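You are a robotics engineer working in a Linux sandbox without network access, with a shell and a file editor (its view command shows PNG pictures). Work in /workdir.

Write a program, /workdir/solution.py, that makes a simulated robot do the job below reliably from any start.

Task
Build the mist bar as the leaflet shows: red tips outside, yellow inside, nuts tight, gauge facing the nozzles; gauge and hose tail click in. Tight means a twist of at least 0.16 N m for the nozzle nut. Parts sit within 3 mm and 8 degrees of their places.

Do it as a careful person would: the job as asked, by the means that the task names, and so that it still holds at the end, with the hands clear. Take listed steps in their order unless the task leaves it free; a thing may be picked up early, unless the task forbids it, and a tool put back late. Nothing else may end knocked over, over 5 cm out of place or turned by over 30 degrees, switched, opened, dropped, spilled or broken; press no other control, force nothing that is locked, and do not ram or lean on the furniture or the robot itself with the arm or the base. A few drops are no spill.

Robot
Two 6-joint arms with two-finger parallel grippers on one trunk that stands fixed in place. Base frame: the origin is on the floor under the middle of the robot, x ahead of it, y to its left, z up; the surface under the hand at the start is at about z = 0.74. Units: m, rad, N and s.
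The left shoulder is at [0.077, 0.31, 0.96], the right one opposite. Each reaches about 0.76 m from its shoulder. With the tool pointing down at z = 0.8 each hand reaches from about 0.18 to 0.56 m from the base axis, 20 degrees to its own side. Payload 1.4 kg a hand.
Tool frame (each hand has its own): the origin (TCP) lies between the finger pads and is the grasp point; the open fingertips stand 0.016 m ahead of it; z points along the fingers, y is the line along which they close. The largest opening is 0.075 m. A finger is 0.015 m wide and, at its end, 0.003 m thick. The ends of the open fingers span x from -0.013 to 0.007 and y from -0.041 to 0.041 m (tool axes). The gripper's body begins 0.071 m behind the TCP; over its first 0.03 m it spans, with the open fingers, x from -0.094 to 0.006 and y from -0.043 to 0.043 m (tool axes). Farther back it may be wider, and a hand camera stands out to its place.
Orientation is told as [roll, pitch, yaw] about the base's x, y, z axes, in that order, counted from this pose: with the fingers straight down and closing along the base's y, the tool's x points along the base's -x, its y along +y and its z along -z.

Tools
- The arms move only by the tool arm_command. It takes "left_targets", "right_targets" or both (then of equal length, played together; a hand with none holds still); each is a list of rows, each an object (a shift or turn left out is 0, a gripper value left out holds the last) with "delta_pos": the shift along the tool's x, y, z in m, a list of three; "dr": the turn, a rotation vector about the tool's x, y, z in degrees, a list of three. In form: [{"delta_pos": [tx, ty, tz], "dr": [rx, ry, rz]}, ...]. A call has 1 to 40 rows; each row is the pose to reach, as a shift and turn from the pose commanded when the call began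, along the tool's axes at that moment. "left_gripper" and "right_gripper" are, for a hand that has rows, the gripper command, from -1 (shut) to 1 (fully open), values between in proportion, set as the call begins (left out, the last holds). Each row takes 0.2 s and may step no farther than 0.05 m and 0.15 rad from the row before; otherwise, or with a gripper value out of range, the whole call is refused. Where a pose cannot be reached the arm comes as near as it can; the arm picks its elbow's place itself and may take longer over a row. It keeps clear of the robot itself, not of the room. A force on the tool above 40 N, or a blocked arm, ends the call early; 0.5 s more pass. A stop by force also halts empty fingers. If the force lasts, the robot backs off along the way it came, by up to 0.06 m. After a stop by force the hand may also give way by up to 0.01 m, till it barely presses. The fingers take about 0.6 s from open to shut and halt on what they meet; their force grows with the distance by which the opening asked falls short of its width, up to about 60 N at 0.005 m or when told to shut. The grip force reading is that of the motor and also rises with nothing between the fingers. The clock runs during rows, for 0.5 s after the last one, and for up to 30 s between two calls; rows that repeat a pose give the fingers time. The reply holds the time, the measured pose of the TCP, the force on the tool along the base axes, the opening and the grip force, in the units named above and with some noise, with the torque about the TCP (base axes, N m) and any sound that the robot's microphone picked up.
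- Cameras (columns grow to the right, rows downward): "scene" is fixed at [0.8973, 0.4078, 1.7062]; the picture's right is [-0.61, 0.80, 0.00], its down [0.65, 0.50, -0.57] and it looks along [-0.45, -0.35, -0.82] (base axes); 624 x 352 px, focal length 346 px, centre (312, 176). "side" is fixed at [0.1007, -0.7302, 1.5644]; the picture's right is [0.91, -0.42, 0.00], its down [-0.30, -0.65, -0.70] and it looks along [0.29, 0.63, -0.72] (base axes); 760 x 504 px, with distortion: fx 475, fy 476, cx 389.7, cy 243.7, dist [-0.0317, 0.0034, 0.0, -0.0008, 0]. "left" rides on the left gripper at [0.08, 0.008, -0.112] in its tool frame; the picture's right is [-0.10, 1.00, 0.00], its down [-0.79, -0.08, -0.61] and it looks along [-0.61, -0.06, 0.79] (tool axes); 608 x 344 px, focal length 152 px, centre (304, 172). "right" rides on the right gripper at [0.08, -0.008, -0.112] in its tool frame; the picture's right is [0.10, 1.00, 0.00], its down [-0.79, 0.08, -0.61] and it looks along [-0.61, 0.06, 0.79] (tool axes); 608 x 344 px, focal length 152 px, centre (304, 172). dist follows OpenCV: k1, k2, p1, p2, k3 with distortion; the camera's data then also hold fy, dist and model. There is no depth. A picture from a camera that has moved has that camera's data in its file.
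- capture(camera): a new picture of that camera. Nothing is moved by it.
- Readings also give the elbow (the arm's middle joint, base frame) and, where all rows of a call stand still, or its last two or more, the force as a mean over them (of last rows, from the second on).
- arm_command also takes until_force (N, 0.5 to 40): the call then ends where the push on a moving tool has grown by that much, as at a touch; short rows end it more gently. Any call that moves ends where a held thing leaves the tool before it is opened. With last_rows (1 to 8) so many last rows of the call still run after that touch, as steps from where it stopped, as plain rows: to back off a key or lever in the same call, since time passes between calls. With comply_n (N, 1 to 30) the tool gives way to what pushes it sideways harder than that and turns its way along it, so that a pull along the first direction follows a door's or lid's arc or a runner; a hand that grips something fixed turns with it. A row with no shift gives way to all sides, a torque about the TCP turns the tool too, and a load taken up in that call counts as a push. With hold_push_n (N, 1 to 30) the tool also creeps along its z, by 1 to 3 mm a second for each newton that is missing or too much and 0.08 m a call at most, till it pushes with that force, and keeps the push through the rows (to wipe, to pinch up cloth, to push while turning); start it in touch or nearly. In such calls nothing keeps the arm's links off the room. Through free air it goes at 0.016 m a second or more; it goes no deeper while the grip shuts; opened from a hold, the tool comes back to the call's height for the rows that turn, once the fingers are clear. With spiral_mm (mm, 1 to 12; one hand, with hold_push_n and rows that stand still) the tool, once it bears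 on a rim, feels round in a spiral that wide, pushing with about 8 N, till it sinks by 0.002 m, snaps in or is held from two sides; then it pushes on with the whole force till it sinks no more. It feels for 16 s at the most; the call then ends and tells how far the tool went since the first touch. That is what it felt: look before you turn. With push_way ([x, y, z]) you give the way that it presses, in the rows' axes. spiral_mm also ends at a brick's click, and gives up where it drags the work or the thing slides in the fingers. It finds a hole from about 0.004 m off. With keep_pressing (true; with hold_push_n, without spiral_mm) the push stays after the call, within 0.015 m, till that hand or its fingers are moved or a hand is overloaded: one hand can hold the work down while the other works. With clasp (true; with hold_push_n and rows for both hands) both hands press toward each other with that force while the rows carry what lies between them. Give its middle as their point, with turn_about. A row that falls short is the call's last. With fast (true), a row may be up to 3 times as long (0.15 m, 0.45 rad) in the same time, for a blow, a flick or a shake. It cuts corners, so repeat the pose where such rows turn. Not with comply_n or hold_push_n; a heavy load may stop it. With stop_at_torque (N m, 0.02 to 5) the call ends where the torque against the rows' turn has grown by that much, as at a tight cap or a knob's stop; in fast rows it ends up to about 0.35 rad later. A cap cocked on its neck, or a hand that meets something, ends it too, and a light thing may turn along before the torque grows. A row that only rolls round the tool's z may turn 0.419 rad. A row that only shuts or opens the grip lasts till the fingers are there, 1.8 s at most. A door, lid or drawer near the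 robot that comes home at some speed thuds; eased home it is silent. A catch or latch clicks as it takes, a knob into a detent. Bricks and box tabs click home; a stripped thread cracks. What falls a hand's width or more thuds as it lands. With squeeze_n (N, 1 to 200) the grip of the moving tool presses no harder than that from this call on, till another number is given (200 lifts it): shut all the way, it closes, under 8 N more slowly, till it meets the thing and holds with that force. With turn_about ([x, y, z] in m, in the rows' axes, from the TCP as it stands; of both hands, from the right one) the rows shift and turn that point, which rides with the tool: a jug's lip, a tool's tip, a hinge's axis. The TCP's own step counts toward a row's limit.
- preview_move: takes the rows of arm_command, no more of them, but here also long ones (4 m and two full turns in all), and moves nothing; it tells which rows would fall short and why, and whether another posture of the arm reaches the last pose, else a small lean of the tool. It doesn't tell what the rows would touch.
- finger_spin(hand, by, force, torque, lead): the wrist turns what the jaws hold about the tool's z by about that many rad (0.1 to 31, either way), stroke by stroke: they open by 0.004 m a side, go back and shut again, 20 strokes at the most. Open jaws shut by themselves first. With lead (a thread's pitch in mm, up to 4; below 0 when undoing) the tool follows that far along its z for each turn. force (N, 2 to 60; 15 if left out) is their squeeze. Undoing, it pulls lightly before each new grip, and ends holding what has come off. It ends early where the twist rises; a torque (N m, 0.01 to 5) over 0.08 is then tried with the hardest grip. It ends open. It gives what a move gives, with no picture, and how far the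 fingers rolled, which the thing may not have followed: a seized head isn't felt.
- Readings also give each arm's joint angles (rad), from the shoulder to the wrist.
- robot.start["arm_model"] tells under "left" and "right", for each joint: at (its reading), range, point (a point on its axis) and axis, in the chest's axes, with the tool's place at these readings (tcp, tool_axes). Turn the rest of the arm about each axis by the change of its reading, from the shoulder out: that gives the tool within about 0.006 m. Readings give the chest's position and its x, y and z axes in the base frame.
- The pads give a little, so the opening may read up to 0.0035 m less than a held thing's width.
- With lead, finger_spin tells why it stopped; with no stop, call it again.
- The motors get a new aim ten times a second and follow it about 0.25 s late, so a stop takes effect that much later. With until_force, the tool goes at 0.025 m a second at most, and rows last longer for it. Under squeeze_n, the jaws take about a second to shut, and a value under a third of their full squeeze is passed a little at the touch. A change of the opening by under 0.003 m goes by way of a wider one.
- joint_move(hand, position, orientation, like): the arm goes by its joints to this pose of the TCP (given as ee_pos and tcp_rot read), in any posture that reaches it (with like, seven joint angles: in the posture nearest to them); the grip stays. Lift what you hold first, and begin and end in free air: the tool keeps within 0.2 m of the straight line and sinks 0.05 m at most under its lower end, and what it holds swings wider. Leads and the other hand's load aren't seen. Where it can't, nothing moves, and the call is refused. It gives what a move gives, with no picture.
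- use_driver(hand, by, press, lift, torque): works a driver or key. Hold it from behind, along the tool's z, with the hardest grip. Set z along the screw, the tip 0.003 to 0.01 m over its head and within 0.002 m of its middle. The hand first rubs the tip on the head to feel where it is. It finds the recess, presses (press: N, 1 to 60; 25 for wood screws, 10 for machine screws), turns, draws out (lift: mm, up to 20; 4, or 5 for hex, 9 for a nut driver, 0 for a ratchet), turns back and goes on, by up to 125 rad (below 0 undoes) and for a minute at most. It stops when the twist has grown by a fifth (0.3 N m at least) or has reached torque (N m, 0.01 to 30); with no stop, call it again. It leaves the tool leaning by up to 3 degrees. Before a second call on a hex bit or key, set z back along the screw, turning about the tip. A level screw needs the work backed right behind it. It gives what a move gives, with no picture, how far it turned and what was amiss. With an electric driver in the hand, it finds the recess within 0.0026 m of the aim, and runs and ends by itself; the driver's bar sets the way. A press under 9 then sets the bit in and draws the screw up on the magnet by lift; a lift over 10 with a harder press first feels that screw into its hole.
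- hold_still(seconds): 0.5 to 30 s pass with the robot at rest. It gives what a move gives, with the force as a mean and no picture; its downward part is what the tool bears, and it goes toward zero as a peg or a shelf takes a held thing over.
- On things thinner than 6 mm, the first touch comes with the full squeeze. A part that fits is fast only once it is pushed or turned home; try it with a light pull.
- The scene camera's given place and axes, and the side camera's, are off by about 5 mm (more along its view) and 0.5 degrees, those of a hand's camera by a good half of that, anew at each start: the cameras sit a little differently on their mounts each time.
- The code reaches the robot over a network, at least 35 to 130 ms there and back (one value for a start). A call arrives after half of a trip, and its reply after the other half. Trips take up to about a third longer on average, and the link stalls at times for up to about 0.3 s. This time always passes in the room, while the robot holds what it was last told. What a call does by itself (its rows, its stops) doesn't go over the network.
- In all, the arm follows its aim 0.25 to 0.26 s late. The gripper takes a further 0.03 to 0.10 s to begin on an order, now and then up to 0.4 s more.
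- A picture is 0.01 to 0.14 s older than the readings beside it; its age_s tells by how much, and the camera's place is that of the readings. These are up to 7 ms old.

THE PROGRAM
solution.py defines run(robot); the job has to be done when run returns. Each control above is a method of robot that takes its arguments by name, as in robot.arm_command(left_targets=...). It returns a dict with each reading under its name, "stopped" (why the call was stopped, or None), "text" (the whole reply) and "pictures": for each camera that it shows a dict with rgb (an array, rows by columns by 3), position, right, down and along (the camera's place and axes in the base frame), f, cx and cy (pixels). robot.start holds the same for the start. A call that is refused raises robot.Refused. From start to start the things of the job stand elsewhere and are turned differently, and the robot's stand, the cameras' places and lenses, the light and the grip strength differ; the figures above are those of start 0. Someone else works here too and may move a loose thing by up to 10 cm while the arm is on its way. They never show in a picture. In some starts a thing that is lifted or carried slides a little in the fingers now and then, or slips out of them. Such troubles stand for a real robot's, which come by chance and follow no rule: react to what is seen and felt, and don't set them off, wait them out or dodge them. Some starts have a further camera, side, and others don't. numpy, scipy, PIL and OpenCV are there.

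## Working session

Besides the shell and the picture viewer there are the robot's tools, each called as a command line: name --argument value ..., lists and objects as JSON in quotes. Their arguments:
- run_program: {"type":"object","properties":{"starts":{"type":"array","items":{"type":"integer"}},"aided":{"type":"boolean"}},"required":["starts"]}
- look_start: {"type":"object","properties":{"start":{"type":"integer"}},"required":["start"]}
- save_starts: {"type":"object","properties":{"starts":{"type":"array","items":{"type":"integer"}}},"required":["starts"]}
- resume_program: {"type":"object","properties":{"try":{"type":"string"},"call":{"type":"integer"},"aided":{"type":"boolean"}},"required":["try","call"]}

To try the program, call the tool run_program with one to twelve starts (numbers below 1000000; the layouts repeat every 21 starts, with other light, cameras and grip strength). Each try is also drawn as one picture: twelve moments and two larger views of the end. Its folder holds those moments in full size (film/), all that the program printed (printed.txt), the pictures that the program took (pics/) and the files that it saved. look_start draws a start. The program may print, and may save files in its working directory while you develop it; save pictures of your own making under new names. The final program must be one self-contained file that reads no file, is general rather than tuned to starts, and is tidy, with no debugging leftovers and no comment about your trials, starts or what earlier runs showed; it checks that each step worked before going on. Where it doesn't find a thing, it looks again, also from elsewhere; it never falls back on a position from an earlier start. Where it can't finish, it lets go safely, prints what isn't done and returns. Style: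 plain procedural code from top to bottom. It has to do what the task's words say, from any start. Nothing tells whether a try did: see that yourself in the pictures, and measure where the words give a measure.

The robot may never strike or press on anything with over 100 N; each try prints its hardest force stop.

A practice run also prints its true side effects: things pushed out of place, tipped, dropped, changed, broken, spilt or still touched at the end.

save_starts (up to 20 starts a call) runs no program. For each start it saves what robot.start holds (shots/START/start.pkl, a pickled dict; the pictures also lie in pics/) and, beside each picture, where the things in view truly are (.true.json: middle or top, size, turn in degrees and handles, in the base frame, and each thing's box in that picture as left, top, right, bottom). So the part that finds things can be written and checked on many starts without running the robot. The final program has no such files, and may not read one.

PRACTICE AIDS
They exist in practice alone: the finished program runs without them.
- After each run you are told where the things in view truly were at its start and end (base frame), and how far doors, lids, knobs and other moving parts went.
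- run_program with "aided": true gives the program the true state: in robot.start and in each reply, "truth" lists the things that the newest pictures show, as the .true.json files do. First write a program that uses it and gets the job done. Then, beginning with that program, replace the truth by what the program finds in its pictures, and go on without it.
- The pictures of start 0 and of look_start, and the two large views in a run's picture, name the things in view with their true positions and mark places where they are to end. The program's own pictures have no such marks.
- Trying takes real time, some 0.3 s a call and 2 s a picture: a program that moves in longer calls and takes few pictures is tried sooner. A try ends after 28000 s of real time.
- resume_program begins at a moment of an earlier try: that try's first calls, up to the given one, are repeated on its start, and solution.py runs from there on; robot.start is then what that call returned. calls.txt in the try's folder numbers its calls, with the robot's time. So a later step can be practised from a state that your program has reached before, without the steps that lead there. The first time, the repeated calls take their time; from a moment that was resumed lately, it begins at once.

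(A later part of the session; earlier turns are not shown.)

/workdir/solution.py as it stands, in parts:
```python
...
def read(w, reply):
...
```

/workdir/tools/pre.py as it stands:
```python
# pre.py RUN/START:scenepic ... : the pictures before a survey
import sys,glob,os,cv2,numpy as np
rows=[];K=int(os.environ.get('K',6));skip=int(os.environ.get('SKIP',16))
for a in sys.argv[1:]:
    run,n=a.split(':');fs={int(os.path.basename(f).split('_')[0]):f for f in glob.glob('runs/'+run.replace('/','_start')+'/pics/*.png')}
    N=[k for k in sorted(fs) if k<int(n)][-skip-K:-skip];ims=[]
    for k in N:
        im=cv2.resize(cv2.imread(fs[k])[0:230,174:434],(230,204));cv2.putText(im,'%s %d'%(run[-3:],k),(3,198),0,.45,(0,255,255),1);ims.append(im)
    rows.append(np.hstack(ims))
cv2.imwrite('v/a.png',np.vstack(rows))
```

View /workdir/v/a.png

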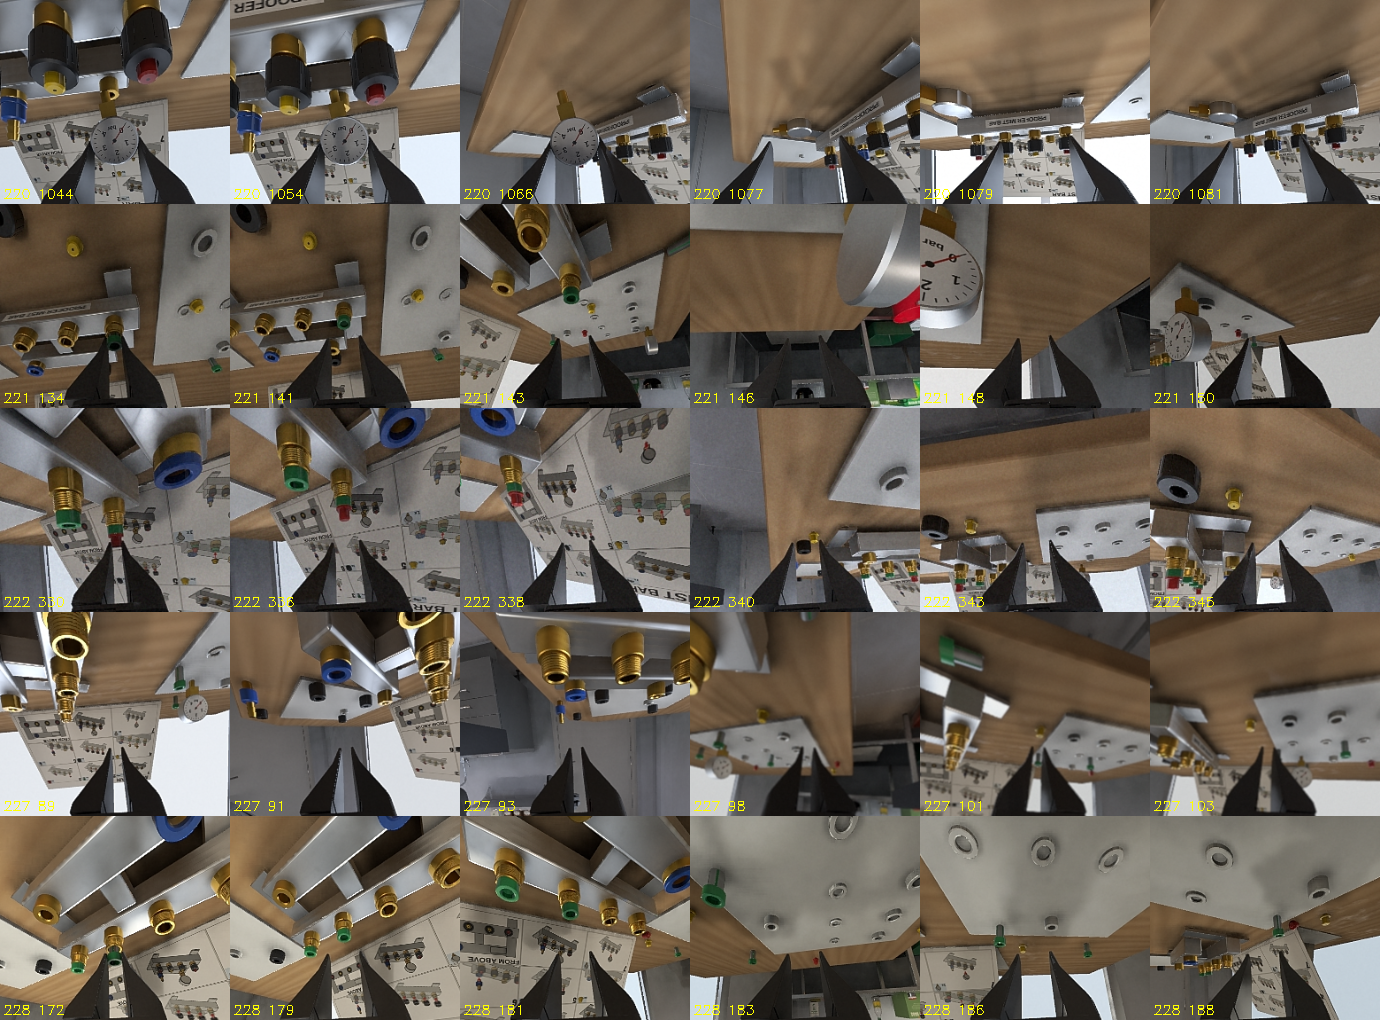

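run_program --starts '[230,231,232,233,234,235,236,237,238,239]' --aided false

```text
start 230: the program ran to its end; ended at 2162 s after 998 calls; force stops 0; side effects: none; picture: runs/044_start230/film.png
truly, at the start (base frame, m): mist bar manifold middle [0.517, 0.138, 0.775], turned 87.0 degrees; nozzle strainer middle [0.497, 0.3, 0.755], turned -130.0 degrees; red spray tip middle [0.392, 0.406, 0.749], turned 173.0 degrees; nozzle strainer middle [0.399, 0.179, 0.755], turned 142.0 degrees; yellow spray tip middle [0.796, 0.43, 0.749], turned 124.0 degrees; nozzle strainer middle [0.414, 0.23, 0.755], turned 84.0 degrees; yellow spray tip middle [0.644, 0.316, 0.757], turned 37.0 degrees; nozzle strainer middle [0.406, 0.27, 0.755], turned -32.0 degrees; red spray tip middle [0.549, 0.62, 0.749], turned 61.0 degrees; nozzle nut middle [0.542, -0.253, 0.759], turned -103.0 degrees; nozzle nut middle [0.388, 0.118, 0.751], turned -154.0 degrees; nozzle nut middle [0.522, -0.151, 0.759], turned 118.0 degrees; nozzle nut middle [0.43, -0.115, 0.759], turned 65.0 degrees; pressure gauge middle [0.473, 0.621, 0.779], turned -170.0 degrees; hose tail middle [0.611, -0.224, 0.776], turned -5.0 degrees; white parts board middle [0.557, 0.435, 0.75], turned -90.0 degrees
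truly, at the end (base frame, m): mist bar manifold middle [0.516, 0.139, 0.775], turned 87.0 degrees; nozzle strainer middle [0.541, 0.225, 0.804], turned -140.0 degrees; red spray tip middle [0.532, 0.051, 0.824], turned 124.0 degrees; nozzle strainer middle [0.532, 0.052, 0.804], turned 134.0 degrees; yellow spray tip middle [0.538, 0.167, 0.824], turned 57.0 degrees; nozzle strainer middle [0.535, 0.109, 0.804], turned 78.0 degrees; yellow spray tip middle [0.535, 0.11, 0.824], turned 12.0 degrees; nozzle strainer middle [0.538, 0.167, 0.804], turned -41.0 degrees; red spray tip middle [0.542, 0.225, 0.824], turned -17.0 degrees; nozzle nut middle [0.532, 0.051, 0.814], turned -113.0 degrees; nozzle nut middle [0.542, 0.225, 0.814], turned -142.0 degrees; nozzle nut middle [0.535, 0.109, 0.814], turned 99.0 degrees; nozzle nut middle [0.539, 0.167, 0.814], turned 70.0 degrees; pressure gauge middle [0.466, 0.084, 0.826], turned 87.0 degrees; hose tail middle [0.472, 0.2, 0.814], turned 37.0 degrees; white parts board middle [0.557, 0.435, 0.75], turned -90.0 degrees

start 231: the program ran to its end; ended at 1935 s after 906 calls; force stops 0; side effects: none; picture: runs/044_start231/film.png
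truly, at the start (base frame, m): mist bar manifold middle [0.515, -0.003, 0.775], turned -89.0 degrees; nozzle strainer middle [0.389, 0.36, 0.763], turned 25.0 degrees; red spray tip middle [0.577, 0.3, 0.757], turned 30.0 degrees; nozzle strainer middle [0.445, 0.447, 0.755], turned -31.0 degrees; yellow spray tip middle [0.685, 0.311, 0.749], turned 150.0 degrees; nozzle strainer middle [0.644, 0.028, 0.755], turned 170.0 degrees; yellow spray tip middle [0.383, 0.085, 0.749], turned -127.0 degrees; nozzle strainer middle [0.647, -0.08, 0.755], turned 105.0 degrees; red spray tip middle [0.351, 0.352, 0.749], turned -7.0 degrees; nozzle nut middle [0.443, -0.507, 0.751], turned -22.0 degrees; nozzle nut middle [0.364, -0.11, 0.751], turned -134.0 degrees; nozzle nut middle [0.454, -0.357, 0.759], turned -179.0 degrees; nozzle nut middle [0.517, -0.158, 0.756], turned -148.0 degrees; pressure gauge middle [0.631, 0.211, 0.787], turned -133.0 degrees; hose tail middle [0.344, -0.245, 0.768], turned 63.0 degrees; white fittings board middle [0.507, -0.295, 0.749], turned -90.0 degrees
truly, at the end (base frame, m): mist bar manifold middle [0.514, -0.003, 0.775], turned -89.0 degrees; nozzle strainer middle [0.493, 0.025, 0.803], turned -13.0 degrees; red spray tip middle [0.494, -0.09, 0.824], turned 15.0 degrees; nozzle strainer middle [0.492, 0.083, 0.804], turned -75.0 degrees; yellow spray tip middle [0.493, 0.025, 0.824], turned 127.0 degrees; nozzle strainer middle [0.493, -0.033, 0.804], turned -168.0 degrees; yellow spray tip middle [0.493, -0.033, 0.824], turned -135.0 degrees; nozzle strainer middle [0.494, -0.09, 0.804], turned 113.0 degrees; red spray tip middle [0.492, 0.083, 0.824], turned -44.0 degrees; nozzle nut middle [0.494, -0.091, 0.814], turned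 33.0 degrees; nozzle nut middle [0.492, 0.083, 0.814], turned -99.0 degrees; nozzle nut middle [0.493, -0.033, 0.814], turned -118.0 degrees; nozzle nut middle [0.493, 0.025, 0.814], turned 45.0 degrees; pressure gauge middle [0.56, 0.055, 0.826], turned -90.0 degrees; hose tail middle [0.561, -0.061, 0.814], turned 63.0 degrees; white fittings board middle [0.507, -0.295, 0.749], turned -90.0 degrees

start 232: the program ran to its end; ended at 1974 s after 910 calls; force stops 0; side effects: none; picture: runs/044_start232/film.png
truly, at the start (base frame, m): mist bar manifold middle [0.534, 0.052, 0.775], turned -93.0 degrees; nozzle strainer middle [0.395, 0.543, 0.755], turned -61.0 degrees; red spray tip middle [0.445, 0.417, 0.757], turned -7.0 degrees; nozzle strainer middle [0.578, 0.26, 0.763], turned 131.0 degrees; yellow spray tip middle [0.402, 0.451, 0.757], turned 14.0 degrees; nozzle strainer middle [0.523, 0.243, 0.763], turned -77.0 degrees; yellow spray tip middle [0.389, 0.34, 0.757], turned -7.0 degrees; nozzle strainer middle [0.492, 0.433, 0.763], turned -41.0 degrees; red spray tip middle [0.727, 0.132, 0.749], turned 2.0 degrees; nozzle nut middle [0.454, -0.225, 0.759], turned -9.0 degrees; nozzle nut middle [0.383, -0.211, 0.751], turned 9.0 degrees; nozzle nut middle [0.703, -0.246, 0.759], turned 134.0 degrees; nozzle nut middle [0.441, -0.428, 0.751], turned 46.0 degrees; pressure gauge middle [0.654, 0.421, 0.787], turned -16.0 degrees; hose tail middle [0.404, -0.112, 0.768], turned -42.0 degrees; white parts board middle [0.522, 0.358, 0.75], turned -93.0 degrees
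truly, at the end (base frame, m): mist bar manifold middle [0.533, 0.052, 0.775], turned -93.0 degrees; nozzle strainer middle [0.516, 0.14, 0.804], turned -116.0 degrees; red spray tip middle [0.517, 0.14, 0.824], turned -84.0 degrees; nozzle strainer middle [0.511, 0.024, 0.804], turned 104.0 degrees; yellow spray tip middle [0.513, 0.082, 0.824], turned -42.0 degrees; nozzle strainer middle [0.508, -0.033, 0.804], turned -102.0 degrees; yellow spray tip middle [0.51, 0.025, 0.824], turned -48.0 degrees; nozzle strainer middle [0.513, 0.082, 0.804], turned -82.0 degrees; red spray tip middle [0.507, -0.033, 0.824], turned -23.0 degrees; nozzle nut middle [0.513, 0.082, 0.814], turned 38.0 degrees; nozzle nut middle [0.516, 0.14, 0.814], turned 50.0 degrees; nozzle nut middle [0.51, 0.024, 0.814], turned -149.0 degrees; nozzle nut middle [0.508, -0.033, 0.814], turned 96.0 degrees; pressure gauge middle [0.583, 0.108, 0.826], turned -93.0 degrees; hose tail middle [0.577, -0.008, 0.814], turned -37.0 degrees; white parts board middle [0.522, 0.358, 0.75], turned -93.0 degrees

start 233: the program ran to its end; ended at 2267 s after 1115 calls; force stops 0; side effects: none; picture: runs/044_start233/film.png
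truly, at the start (base frame, m): mist bar manifold middle [0.521, -0.004, 0.775], turned -87.0 degrees; nozzle strainer middle [0.486, 0.501, 0.755], turned 70.0 degrees; red spray tip middle [0.361, 0.078, 0.749], turned 45.0 degrees; nozzle strainer middle [0.443, 0.374, 0.763], turned -23.0 degrees; yellow spray tip middle [0.486, 0.274, 0.757], turned -136.0 degrees; nozzle strainer middle [0.535, 0.176, 0.763], turned 97.0 degrees; yellow spray tip middle [0.35, 0.002, 0.749], turned 39.0 degrees; nozzle strainer middle [0.342, 0.227, 0.747], turned -87.0 degrees; red spray tip middle [0.388, 0.158, 0.757], turned 3.0 degrees; nozzle nut middle [0.498, -0.368, 0.759], turned 119.0 degrees; nozzle nut middle [0.35, -0.08, 0.751], turned -146.0 degrees; nozzle nut middle [0.547, -0.168, 0.759], turned -31.0 degrees; nozzle nut middle [0.644, -0.189, 0.759], turned -129.0 degrees; pressure gauge middle [0.565, 0.401, 0.787], turned 103.0 degrees; hose tail middle [0.629, -0.249, 0.776], turned 22.0 degrees; white fittings board middle [0.518, -0.295, 0.749], turned -88.0 degrees
truly, at the end (base frame, m): mist bar manifold middle [0.52, -0.004, 0.775], turned -87.0 degrees; nozzle strainer middle [0.494, 0.081, 0.804], turned 14.0 degrees; red spray tip middle [0.504, -0.092, 0.824], turned 41.0 degrees; nozzle strainer middle [0.497, 0.024, 0.804], turned -65.0 degrees; yellow spray tip middle [0.498, 0.024, 0.824], turned -170.0 degrees; nozzle strainer middle [0.504, -0.092, 0.804], turned 71.0 degrees; yellow spray tip middle [0.501, -0.034, 0.824], turned 57.0 degrees; nozzle strainer middle [0.501, -0.034, 0.803], turned 44.0 degrees; red spray tip middle [0.494, 0.081, 0.824], turned 6.0 degrees; nozzle nut middle [0.504, -0.092, 0.814], turned 111.0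 degrees; nozzle nut middle [0.494, 0.082, 0.814], turned -113.0 degrees; nozzle nut middle [0.497, 0.024, 0.814], turned -50.0 degrees; nozzle nut middle [0.501, -0.034, 0.814], turned 133.0 degrees; pressure gauge middle [0.564, 0.057, 0.826], turned -87.0 degrees; hose tail middle [0.57, -0.059, 0.814], turned 33.0 degrees; white parts board middle [0.489, 0.283, 0.75], turned -84.0 degrees

start 234: the program ran to its end; ended at 2114 s after 968 calls; force stops 0; side effects: none; picture: runs/044_start234/film.png
truly, at the start (base frame, m): mist bar manifold middle [0.518, 0.088, 0.775], turned -90.0 degrees; nozzle strainer middle [0.621, 0.11, 0.755], turned -16.0 degrees; red spray tip middle [0.38, 0.053, 0.749], turned 19.0 degrees; nozzle strainer middle [0.437, 0.27, 0.763], turned 160.0 degrees; yellow spray tip middle [0.356, 0.287, 0.747], turned -88.0 degrees; nozzle strainer middle [0.622, 0.053, 0.755], turned 54.0 degrees; yellow spray tip middle [0.504, 0.309, 0.757], turned 169.0 degrees; nozzle strainer middle [0.338, 0.267, 0.755], turned -109.0 degrees; red spray tip middle [0.604, 0.399, 0.757], turned -27.0 degrees; nozzle nut middle [0.513, -0.143, 0.759], turned 18.0 degrees; nozzle nut middle [0.555, -0.276, 0.759], turned -103.0 degrees; nozzle nut middle [0.404, -0.343, 0.751], turned -174.0 degrees; nozzle nut middle [0.362, -0.257, 0.751], turned -92.0 degrees; pressure gauge middle [0.632, 0.293, 0.787], turned -38.0 degrees; hose tail middle [0.477, -0.405, 0.768], turned -151.0 degrees; white fittings board middle [0.532, -0.187, 0.749], turned -92.0 degrees
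truly, at the end (base frame, m): mist bar manifold middle [0.517, 0.088, 0.775], turned -90.0 degrees; nozzle strainer middle [0.496, 0.059, 0.803], turned -25.0 degrees; red spray tip middle [0.496, 0.001, 0.824], turned 26.0 degrees; nozzle strainer middle [0.496, 0.175, 0.803], turned 109.0 degrees; yellow spray tip middle [0.496, 0.059, 0.824], turned 156.0 degrees; nozzle strainer middle [0.495, 0.001, 0.804], turned 9.0 degrees; yellow spray tip middle [0.496, 0.117, 0.824], turned 144.0 degrees; nozzle strainer middle [0.495, 0.117, 0.804], turned -140.0 degrees; red spray tip middle [0.496, 0.175, 0.824], turned -66.0 degrees; nozzle nut middle [0.496, 0.175, 0.814], turned -61.0 degrees; nozzle nut middle [0.496, 0.059, 0.814], turned -143.0 degrees; nozzle nut middle [0.496, 0.001, 0.814], turned -169.0 degrees; nozzle nut middle [0.496, 0.117, 0.814], turned -22.0 degrees; pressure gauge middle [0.564, 0.146, 0.826], turned -90.0 degrees; hose tail middle [0.564, 0.03, 0.814], turned -90.0 degrees; white parts board middle [0.507, 0.385, 0.75], turned -90.0 degrees

start 235: the program ran to its end; ended at 2470 s after 1131 calls; force stops 0; side effects: none; picture: runs/044_start235/film.png
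truly, at the start (base frame, m): mist bar manifold middle [0.593, -0.021, 0.775], turned -95.0 degrees; nozzle strainer middle [0.679, 0.257, 0.763], turned -94.0 degrees; red spray tip middle [0.397, 0.269, 0.749], turned 147.0 degrees; nozzle strainer middle [0.402, 0.368, 0.755], turned 119.0 degrees; yellow spray tip middle [0.41, 0.028, 0.749], turned 149.0 degrees; nozzle strainer middle [0.392, -0.119, 0.755], turned 91.0 degrees; yellow spray tip middle [0.37, 0.21, 0.749], turned -159.0 degrees; nozzle strainer middle [0.591, 0.169, 0.763], turned -19.0 degrees; red spray tip middle [0.651, 0.352, 0.757], turned -128.0 degrees; nozzle nut middle [0.462, -0.098, 0.751], turned 111.0 degrees; nozzle nut middle [0.49, -0.389, 0.759], turned 76.0 degrees; nozzle nut middle [0.441, -0.49, 0.751], turned -116.0 degrees; nozzle nut middle [0.575, -0.354, 0.759], turned -37.0 degrees; pressure gauge middle [0.474, -0.046, 0.779], turned 7.0 degrees; hose tail middle [0.674, -0.274, 0.776], turned 114.0 degrees; white fittings board middle [0.557, -0.295, 0.749], turned -90.0 degrees
truly, at the end (base frame, m): mist bar manifold middle [0.591, -0.021, 0.775], turned -95.0 degrees; red spray tip middle [0.563, -0.105, 0.824], turned 73.0 degrees; yellow spray tip middle [0.568, -0.048, 0.824], turned 157.0 degrees; yellow spray tip middle [0.573, 0.01, 0.824], turned -177.0 degrees; red spray tip middle [0.578, 0.067, 0.824], turned -162.0 degrees; nozzle nut middle [0.578, 0.068, 0.814], turned 82.0 degrees; nozzle nut middle [0.568, -0.048, 0.814], turned 101.0 degrees; nozzle nut middle [0.562, -0.106, 0.814], turned -69.0 degrees; nozzle nut middle [0.573, 0.01, 0.814], turned -21.0 degrees; pressure gauge middle [0.643, 0.033, 0.826], turned -95.0 degrees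; hose tail middle [0.633, -0.083, 0.814], turned 147.0 degrees; white fittings board middle [0.557, -0.295, 0.749], turned -90.0 degrees; white parts board middle [0.573, 0.276, 0.75], turned -93.0 degrees

start 236: the program ran to its end; ended at 2421 s after 1160 calls; force stops 0; side effects: none; picture: runs/044_start236/film.png
truly, at the start (base frame, m): mist bar manifold middle [0.582, 0.082, 0.775], turned -94.0 degrees; nozzle strainer middle [0.488, 0.464, 0.763], turned -176.0 degrees; red spray tip middle [0.379, 0.434, 0.757], turned 102.0 degrees; nozzle strainer middle [0.448, 0.184, 0.755], turned 79.0 degrees; yellow spray tip middle [0.514, 0.361, 0.757], turned 95.0 degrees; nozzle strainer middle [0.443, 0.22, 0.755], turned -177.0 degrees; yellow spray tip middle [0.544, 0.445, 0.757], turned -144.0 degrees; nozzle strainer middle [0.621, 0.277, 0.763], turned -147.0 degrees; red spray tip middle [0.406, 0.574, 0.749], turned -13.0 degrees; nozzle nut middle [0.578, -0.108, 0.759], turned -23.0 degrees; nozzle nut middle [0.482, -0.298, 0.759], turned -79.0 degrees; nozzle nut middle [0.425, 0.134, 0.751], turned 33.0 degrees; nozzle nut middle [0.539, -0.329, 0.759], turned -175.0 degrees; pressure gauge middle [0.381, 0.2, 0.779], turned -144.0 degrees; hose tail middle [0.318, -0.134, 0.752], turned -84.0 degrees; white parts board middle [0.507, 0.385, 0.75], turned -90.0 degrees
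truly, at the end (base frame, m): mist bar manifold middle [0.579, 0.081, 0.775], turned -94.0 degrees; nozzle strainer middle [0.564, 0.169, 0.804], turned 90.0 degrees; red spray tip middle [0.552, -0.003, 0.824], turned 53.0 degrees; nozzle strainer middle [0.552, -0.004, 0.804], turned -7.0 degrees; yellow spray tip middle [0.557, 0.054, 0.824], turned 68.0 degrees; nozzle strainer middle [0.557, 0.054, 0.804], turned -129.0 degrees; yellow spray tip middle [0.561, 0.112, 0.824], turned 174.0 degrees; nozzle strainer middle [0.56, 0.112, 0.804], turned -158.0 degrees; red spray tip middle [0.565, 0.169, 0.824], turned -69.0 degrees; nozzle nut middle [0.56, 0.112, 0.814], turned 0.0 degrees; nozzle nut middle [0.556, 0.054, 0.814], turned -23.0 degrees; nozzle nut middle [0.564, 0.17, 0.814], turned 44.0 degrees; nozzle nut middle [0.552, -0.004, 0.814], turned -155.0 degrees; pressure gauge middle [0.63, 0.136, 0.826], turned -95.0 degrees; hose tail middle [0.622, 0.02, 0.814], turned 112.0 degrees; white parts board middle [0.507, 0.385, 0.75], turned -90.0 degrees

start 237: the program ran to its end; ended at 2185 s after 993 calls; force stops 0; side effects: none; picture: runs/044_start237/film.png
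truly, at the start (base frame, m): mist bar manifold middle [0.518, -0.011, 0.775], turned -88.0 degrees; nozzle strainer middle [0.55, 0.323, 0.763], turned 134.0 degrees; red spray tip middle [0.598, 0.249, 0.757], turned -72.0 degrees; nozzle strainer middle [0.5, 0.279, 0.763], turned -93.0 degrees; yellow spray tip middle [0.498, 0.503, 0.749], turned 12.0 degrees; nozzle strainer middle [0.529, 0.141, 0.755], turned 29.0 degrees; yellow spray tip middle [0.687, -0.039, 0.749], turned 3.0 degrees; nozzle strainer middle [0.336, -0.093, 0.755], turned -70.0 degrees; red spray tip middle [0.379, 0.094, 0.749], turned 166.0 degrees; nozzle nut middle [0.493, -0.263, 0.759], turned -51.0 degrees; nozzle nut middle [0.407, -0.042, 0.751], turned 63.0 degrees; nozzle nut middle [0.547, -0.223, 0.759], turned -21.0 degrees; nozzle nut middle [0.584, -0.299, 0.759], turned -145.0 degrees; pressure gauge middle [0.632, 0.344, 0.787], turned -67.0 degrees; hose tail middle [0.396, -0.182, 0.776], turned 5.0 degrees; white fittings board middle [0.522, -0.284, 0.749], turned -91.0 degrees
truly, at the end (base frame, m): mist bar manifold middle [0.517, -0.012, 0.775], turned -88.0 degrees; nozzle strainer middle [0.493, 0.074, 0.804], turned 106.0 degrees; red spray tip middle [0.493, 0.074, 0.824], turned -92.0 degrees; nozzle strainer middle [0.495, 0.017, 0.804], turned -129.0 degrees; yellow spray tip middle [0.496, 0.017, 0.824], turned -39.0 degrees; nozzle strainer middle [0.498, -0.041, 0.804], turned 31.0 degrees; yellow spray tip middle [0.498, -0.041, 0.824], turned -15.0 degrees; red spray tip middle [0.5, -0.099, 0.824], turned 161.0 degrees; nozzle nut middle [0.497, -0.041, 0.814], turned 4.0 degrees; nozzle nut middle [0.493, 0.075, 0.814], turned 73.0 degrees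; nozzle nut middle [0.495, 0.017, 0.814], turned -13.0 degrees; nozzle nut middle [0.5, -0.099, 0.814], turned -124.0 degrees; pressure gauge middle [0.562, 0.048, 0.826], turned -88.0 degrees; hose tail middle [0.566, -0.068, 0.814], turned 7.0 degrees; white parts board middle [0.513, 0.29, 0.75], turned -90.0 degrees; white fittings board middle [0.522, -0.284, 0.749], turned -91.0 degrees

start 238: the program ran to its end; ended at 1956 s after 955 calls; force stops 0; side effects: none; picture: runs/044_start238/film.png
truly, at the start (base frame, m): mist bar manifold middle [0.505, -0.068, 0.775], turned -128.0 degrees; nozzle strainer middle [0.362, 0.207, 0.755], turned -119.0 degrees; red spray tip middle [0.549, 0.201, 0.757], turned -120.0 degrees; nozzle strainer middle [0.409, 0.313, 0.763], turned 47.0 degrees; yellow spray tip middle [0.588, 0.286, 0.757], turned -122.0 degrees; nozzle strainer middle [0.337, 0.293, 0.755], turned 179.0 degrees; yellow spray tip middle [0.348, 0.16, 0.749], turned 32.0 degrees; nozzle strainer middle [0.46, 0.245, 0.763], turned 177.0 degrees; red spray tip middle [0.354, 0.257, 0.749], turned 24.0 degrees; nozzle nut middle [0.589, -0.434, 0.759], turned 43.0 degrees; nozzle nut middle [0.453, -0.416, 0.759], turned -17.0 degrees; nozzle nut middle [0.329, -0.106, 0.751], turned 148.0 degrees; nozzle nut middle [0.519, -0.465, 0.759], turned -115.0 degrees; pressure gauge middle [0.696, 0.218, 0.779], turned -155.0 degrees; hose tail middle [0.35, -0.501, 0.768], turned 17.0 degrees; white fittings board middle [0.507, -0.345, 0.749], turned -90.0 degrees
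truly, at the end (base frame, m): mist bar manifold middle [0.504, -0.068, 0.775], turned -127.0 degrees; nozzle strainer middle [0.434, -0.125, 0.804], turned -156.0 degrees; red spray tip middle [0.434, -0.125, 0.824], turned -172.0 degrees; yellow spray tip middle [0.504, -0.033, 0.824], turned -159.0 degrees; nozzle strainer middle [0.504, -0.032, 0.804], turned 111.0 degrees; yellow spray tip middle [0.469, -0.079, 0.824], turned 13.0 degrees; nozzle strainer middle [0.469, -0.079, 0.804], turned 149.0 degrees; red spray tip middle [0.539, 0.013, 0.824], turned 1.0 degrees; nozzle nut middle [0.469, -0.078, 0.814], turned 82.0 degrees; nozzle nut middle [0.504, -0.032, 0.814], turned 27.0 degrees; nozzle nut middle [0.54, 0.014, 0.814], turned 146.0 degrees; nozzle nut middle [0.434, -0.125, 0.814], turned -63.0 degrees; pressure gauge middle [0.576, -0.05, 0.826], turned -126.0 degrees; hose tail middle [0.506, -0.143, 0.814], turned 70.0 degrees; white fittings board middle [0.507, -0.345, 0.749], turned -90.0 degrees; white parts board middle [0.507, 0.235, 0.75], turned -90.0 degrees

start 239: the program ran to its end; ended at 2343 s after 1146 calls; force stops 0; side effects: none; picture: runs/044_start239/film.png
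truly, at the start (base frame, m): mist bar manifold middle [0.495, 0.048, 0.775], turned -138.0 degrees; nozzle strainer middle [0.788, 0.465, 0.755], turned -109.0 degrees; red spray tip middle [0.773, 0.237, 0.757], turned 114.0 degrees; nozzle strainer middle [0.511, 0.227, 0.755], turned -99.0 degrees; yellow spray tip middle [0.748, 0.132, 0.757], turned -118.0 degrees; nozzle strainer middle [0.761, 0.402, 0.763], turned 78.0 degrees; yellow spray tip middle [0.581, 0.183, 0.749], turned 71.0 degrees; nozzle strainer middle [0.546, -0.068, 0.755], turned 106.0 degrees; red spray tip middle [0.723, 0.372, 0.757], turned -50.0 degrees; nozzle nut middle [0.503, -0.112, 0.751], turned 170.0 degrees; nozzle nut middle [0.229, -0.16, 0.759], turned 54.0 degrees; nozzle nut middle [0.348, 0.138, 0.751], turned 22.0 degrees; nozzle nut middle [0.364, -0.087, 0.759], turned 47.0 degrees; pressure gauge middle [0.795, 0.178, 0.787], turned 120.0 degrees; hose tail middle [0.451, 0.168, 0.768], turned -90.0 degrees; white fittings board middle [0.286, -0.165, 0.749], turned -133.0 degrees
truly, at the end (base frame, m): mist bar manifold middle [0.494, 0.048, 0.775], turned -137.0 degrees; nozzle strainer middle [0.543, 0.122, 0.804], turned 32.0 degrees; red spray tip middle [0.416, 0.005, 0.824], turned 36.0 degrees; nozzle strainer middle [0.458, 0.044, 0.804], turned -124.0 degrees; yellow spray tip middle [0.458, 0.044, 0.824], turned -153.0 degrees; nozzle strainer middle [0.501, 0.083, 0.804], turned 32.0 degrees; yellow spray tip middle [0.501, 0.083, 0.824], turned 94.0 degrees; nozzle strainer middle [0.416, 0.005, 0.804], turned 111.0 degrees; red spray tip middle [0.543, 0.122, 0.824], turned -67.0 degrees; nozzle nut middle [0.458, 0.044, 0.814], turned 153.0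 degrees; nozzle nut middle [0.415, 0.005, 0.814], turned -10.0 degrees; nozzle nut middle [0.543, 0.123, 0.814], turned 11.0 degrees; nozzle nut middle [0.501, 0.084, 0.814], turned 59.0 degrees; pressure gauge middle [0.568, 0.053, 0.826], turned -137.0 degrees; hose tail middle [0.483, -0.025, 0.814], turned -115.0 degrees; white fittings board middle [0.286, -0.165, 0.749], turned -133.0 degrees
```

```bash
cd /workdir && cmp solution.py /tmp/solution_043.py && for s in $(seq 230 239); do echo "$s printed:[$(cat runs/044_start$s/printed.txt)] surveys: $(ls runs/044_start$s/pics/*_scene.png | sed 's/.*\///; s/_.*//' | sort -n | tr '\n' ' ') joint_moves: $(grep joint_move runs/044_start$s/calls.txt | tail -n +3 | awk '{printf "%s@%s ", $1,$2}')"; done; A=""; for s in $(seq 230 239); do for n in $(ls runs/044_start$s/pics/*_scene.png | sed 's/.*\///; s/_.*//' | sort -n | tail -n +3); do A="$A 044/$s:$n"; done; done; echo $A; K=7 python tools/pre.py $A; python - <<'EOF'
import cv2,glob,os,numpy as np
ims=[]
for r in ('043_start220','044_start235','044_start237','044_start238'):
    best=[]
    for f in glob.glob('runs/%s/pics/*t.png'%r):
        n=int(os.path.basename(f).split('_')[0])
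        if not 170<n<520: continue
        im=cv2.imread(f);h=cv2.cvtColor(im,cv2.COLOR_BGR2HSV)
        m=((h[...,0]>55)&(h[...,0]<88)&(h[...,1]>100)&(h[...,2]>30)).astype(np.uint8)
        a=np.sort(cv2.connectedComponentsWithStats(cv2.dilate(m,np.ones((3,3))))[2][1:,4])[::-1]
        if len(a)>3: best.append((a[3],n,f))
    _,n,f=max(best);im=cv2.imread(f);cv2.putText(im,'%s %d'%(r[-3:],n),(3,335),0,.6,(0,255,255),1);ims.append(im)
cv2.imwrite('v/b.png',np.vstack([np.hstack(ims[:2]),np.hstack(ims[2:])]))
EOF
```

```text
230 printed:[] surveys: 000 050  joint_moves: 
231 printed:[] surveys: 000 050  joint_moves: 
232 printed:[] surveys: 000 050  joint_moves: 
233 printed:[] surveys: 000 050  joint_moves: 
234 printed:[] surveys: 000 050 141  joint_moves: 
235 printed:[] surveys: 000 050 1121  joint_moves: 966@2063.1 
236 printed:[] surveys: 000 050 195 473  joint_moves: 
237 printed:[] surveys: 000 050 247 305  joint_moves: 
238 printed:[] surveys: 000 049  joint_moves: 
239 printed:[] surveys: 000 050  joint_moves: 
044/234:141 044/235:1121 044/236:195 044/236:473 044/237:247 044/237:305
```

View /workdir/v/b.png

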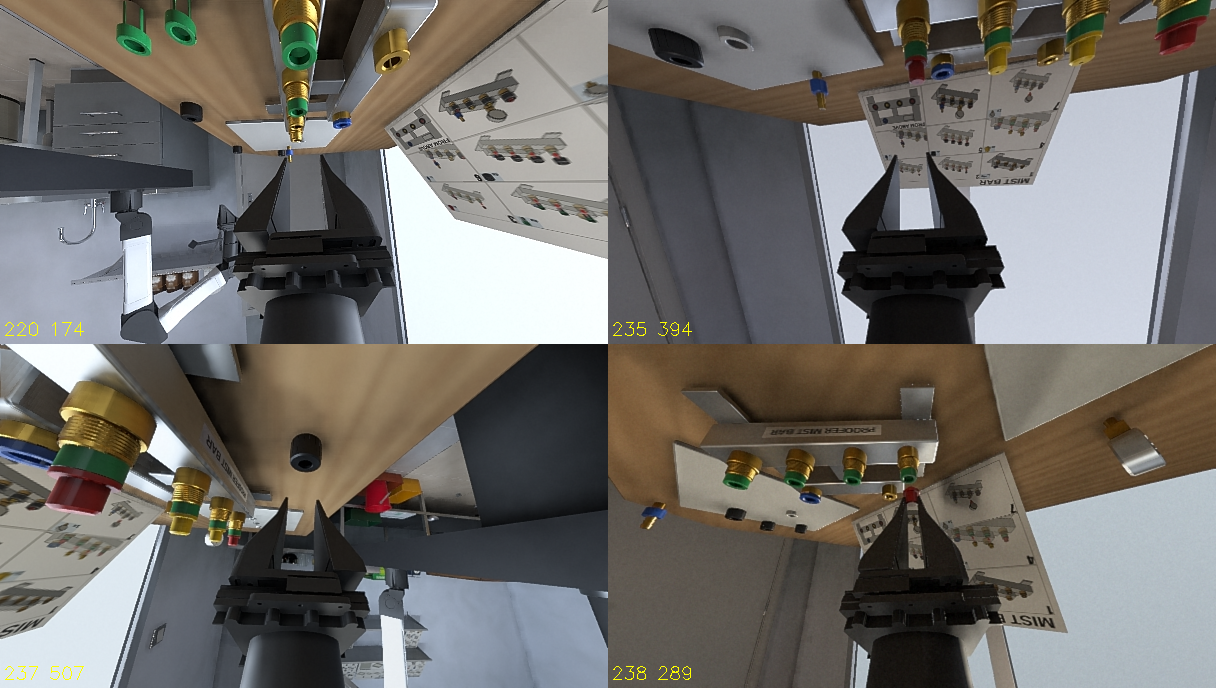

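View /workdir/v/a.png

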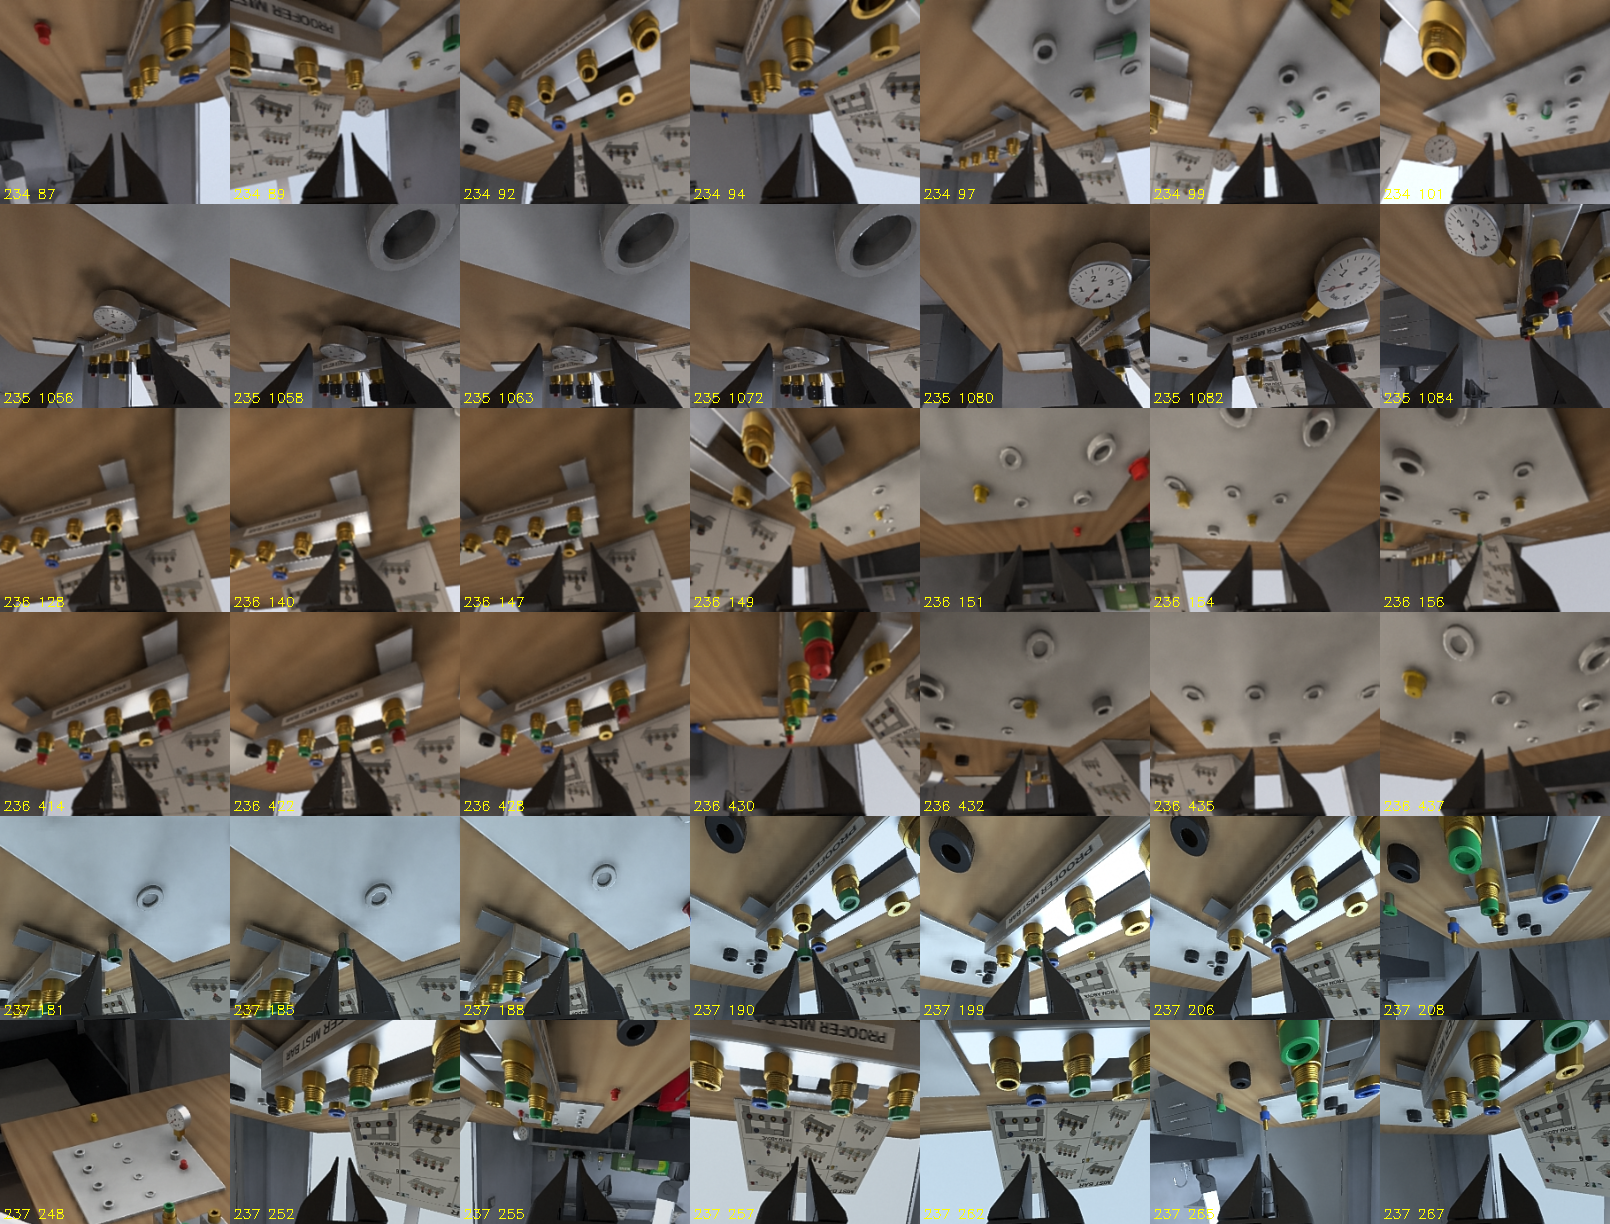

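```bash
cd /workdir && cmp solution.py /tmp/solution_043.py && echo same && python3 -c "import ast;ast.parse(open('solution.py').read());print('parses')" && wc -l solution.py && grep -nE "open\(|truth|pickle|np\.load|imread|imwrite" solution.py | head
```

```text
same
parses
2111 solution.py
```

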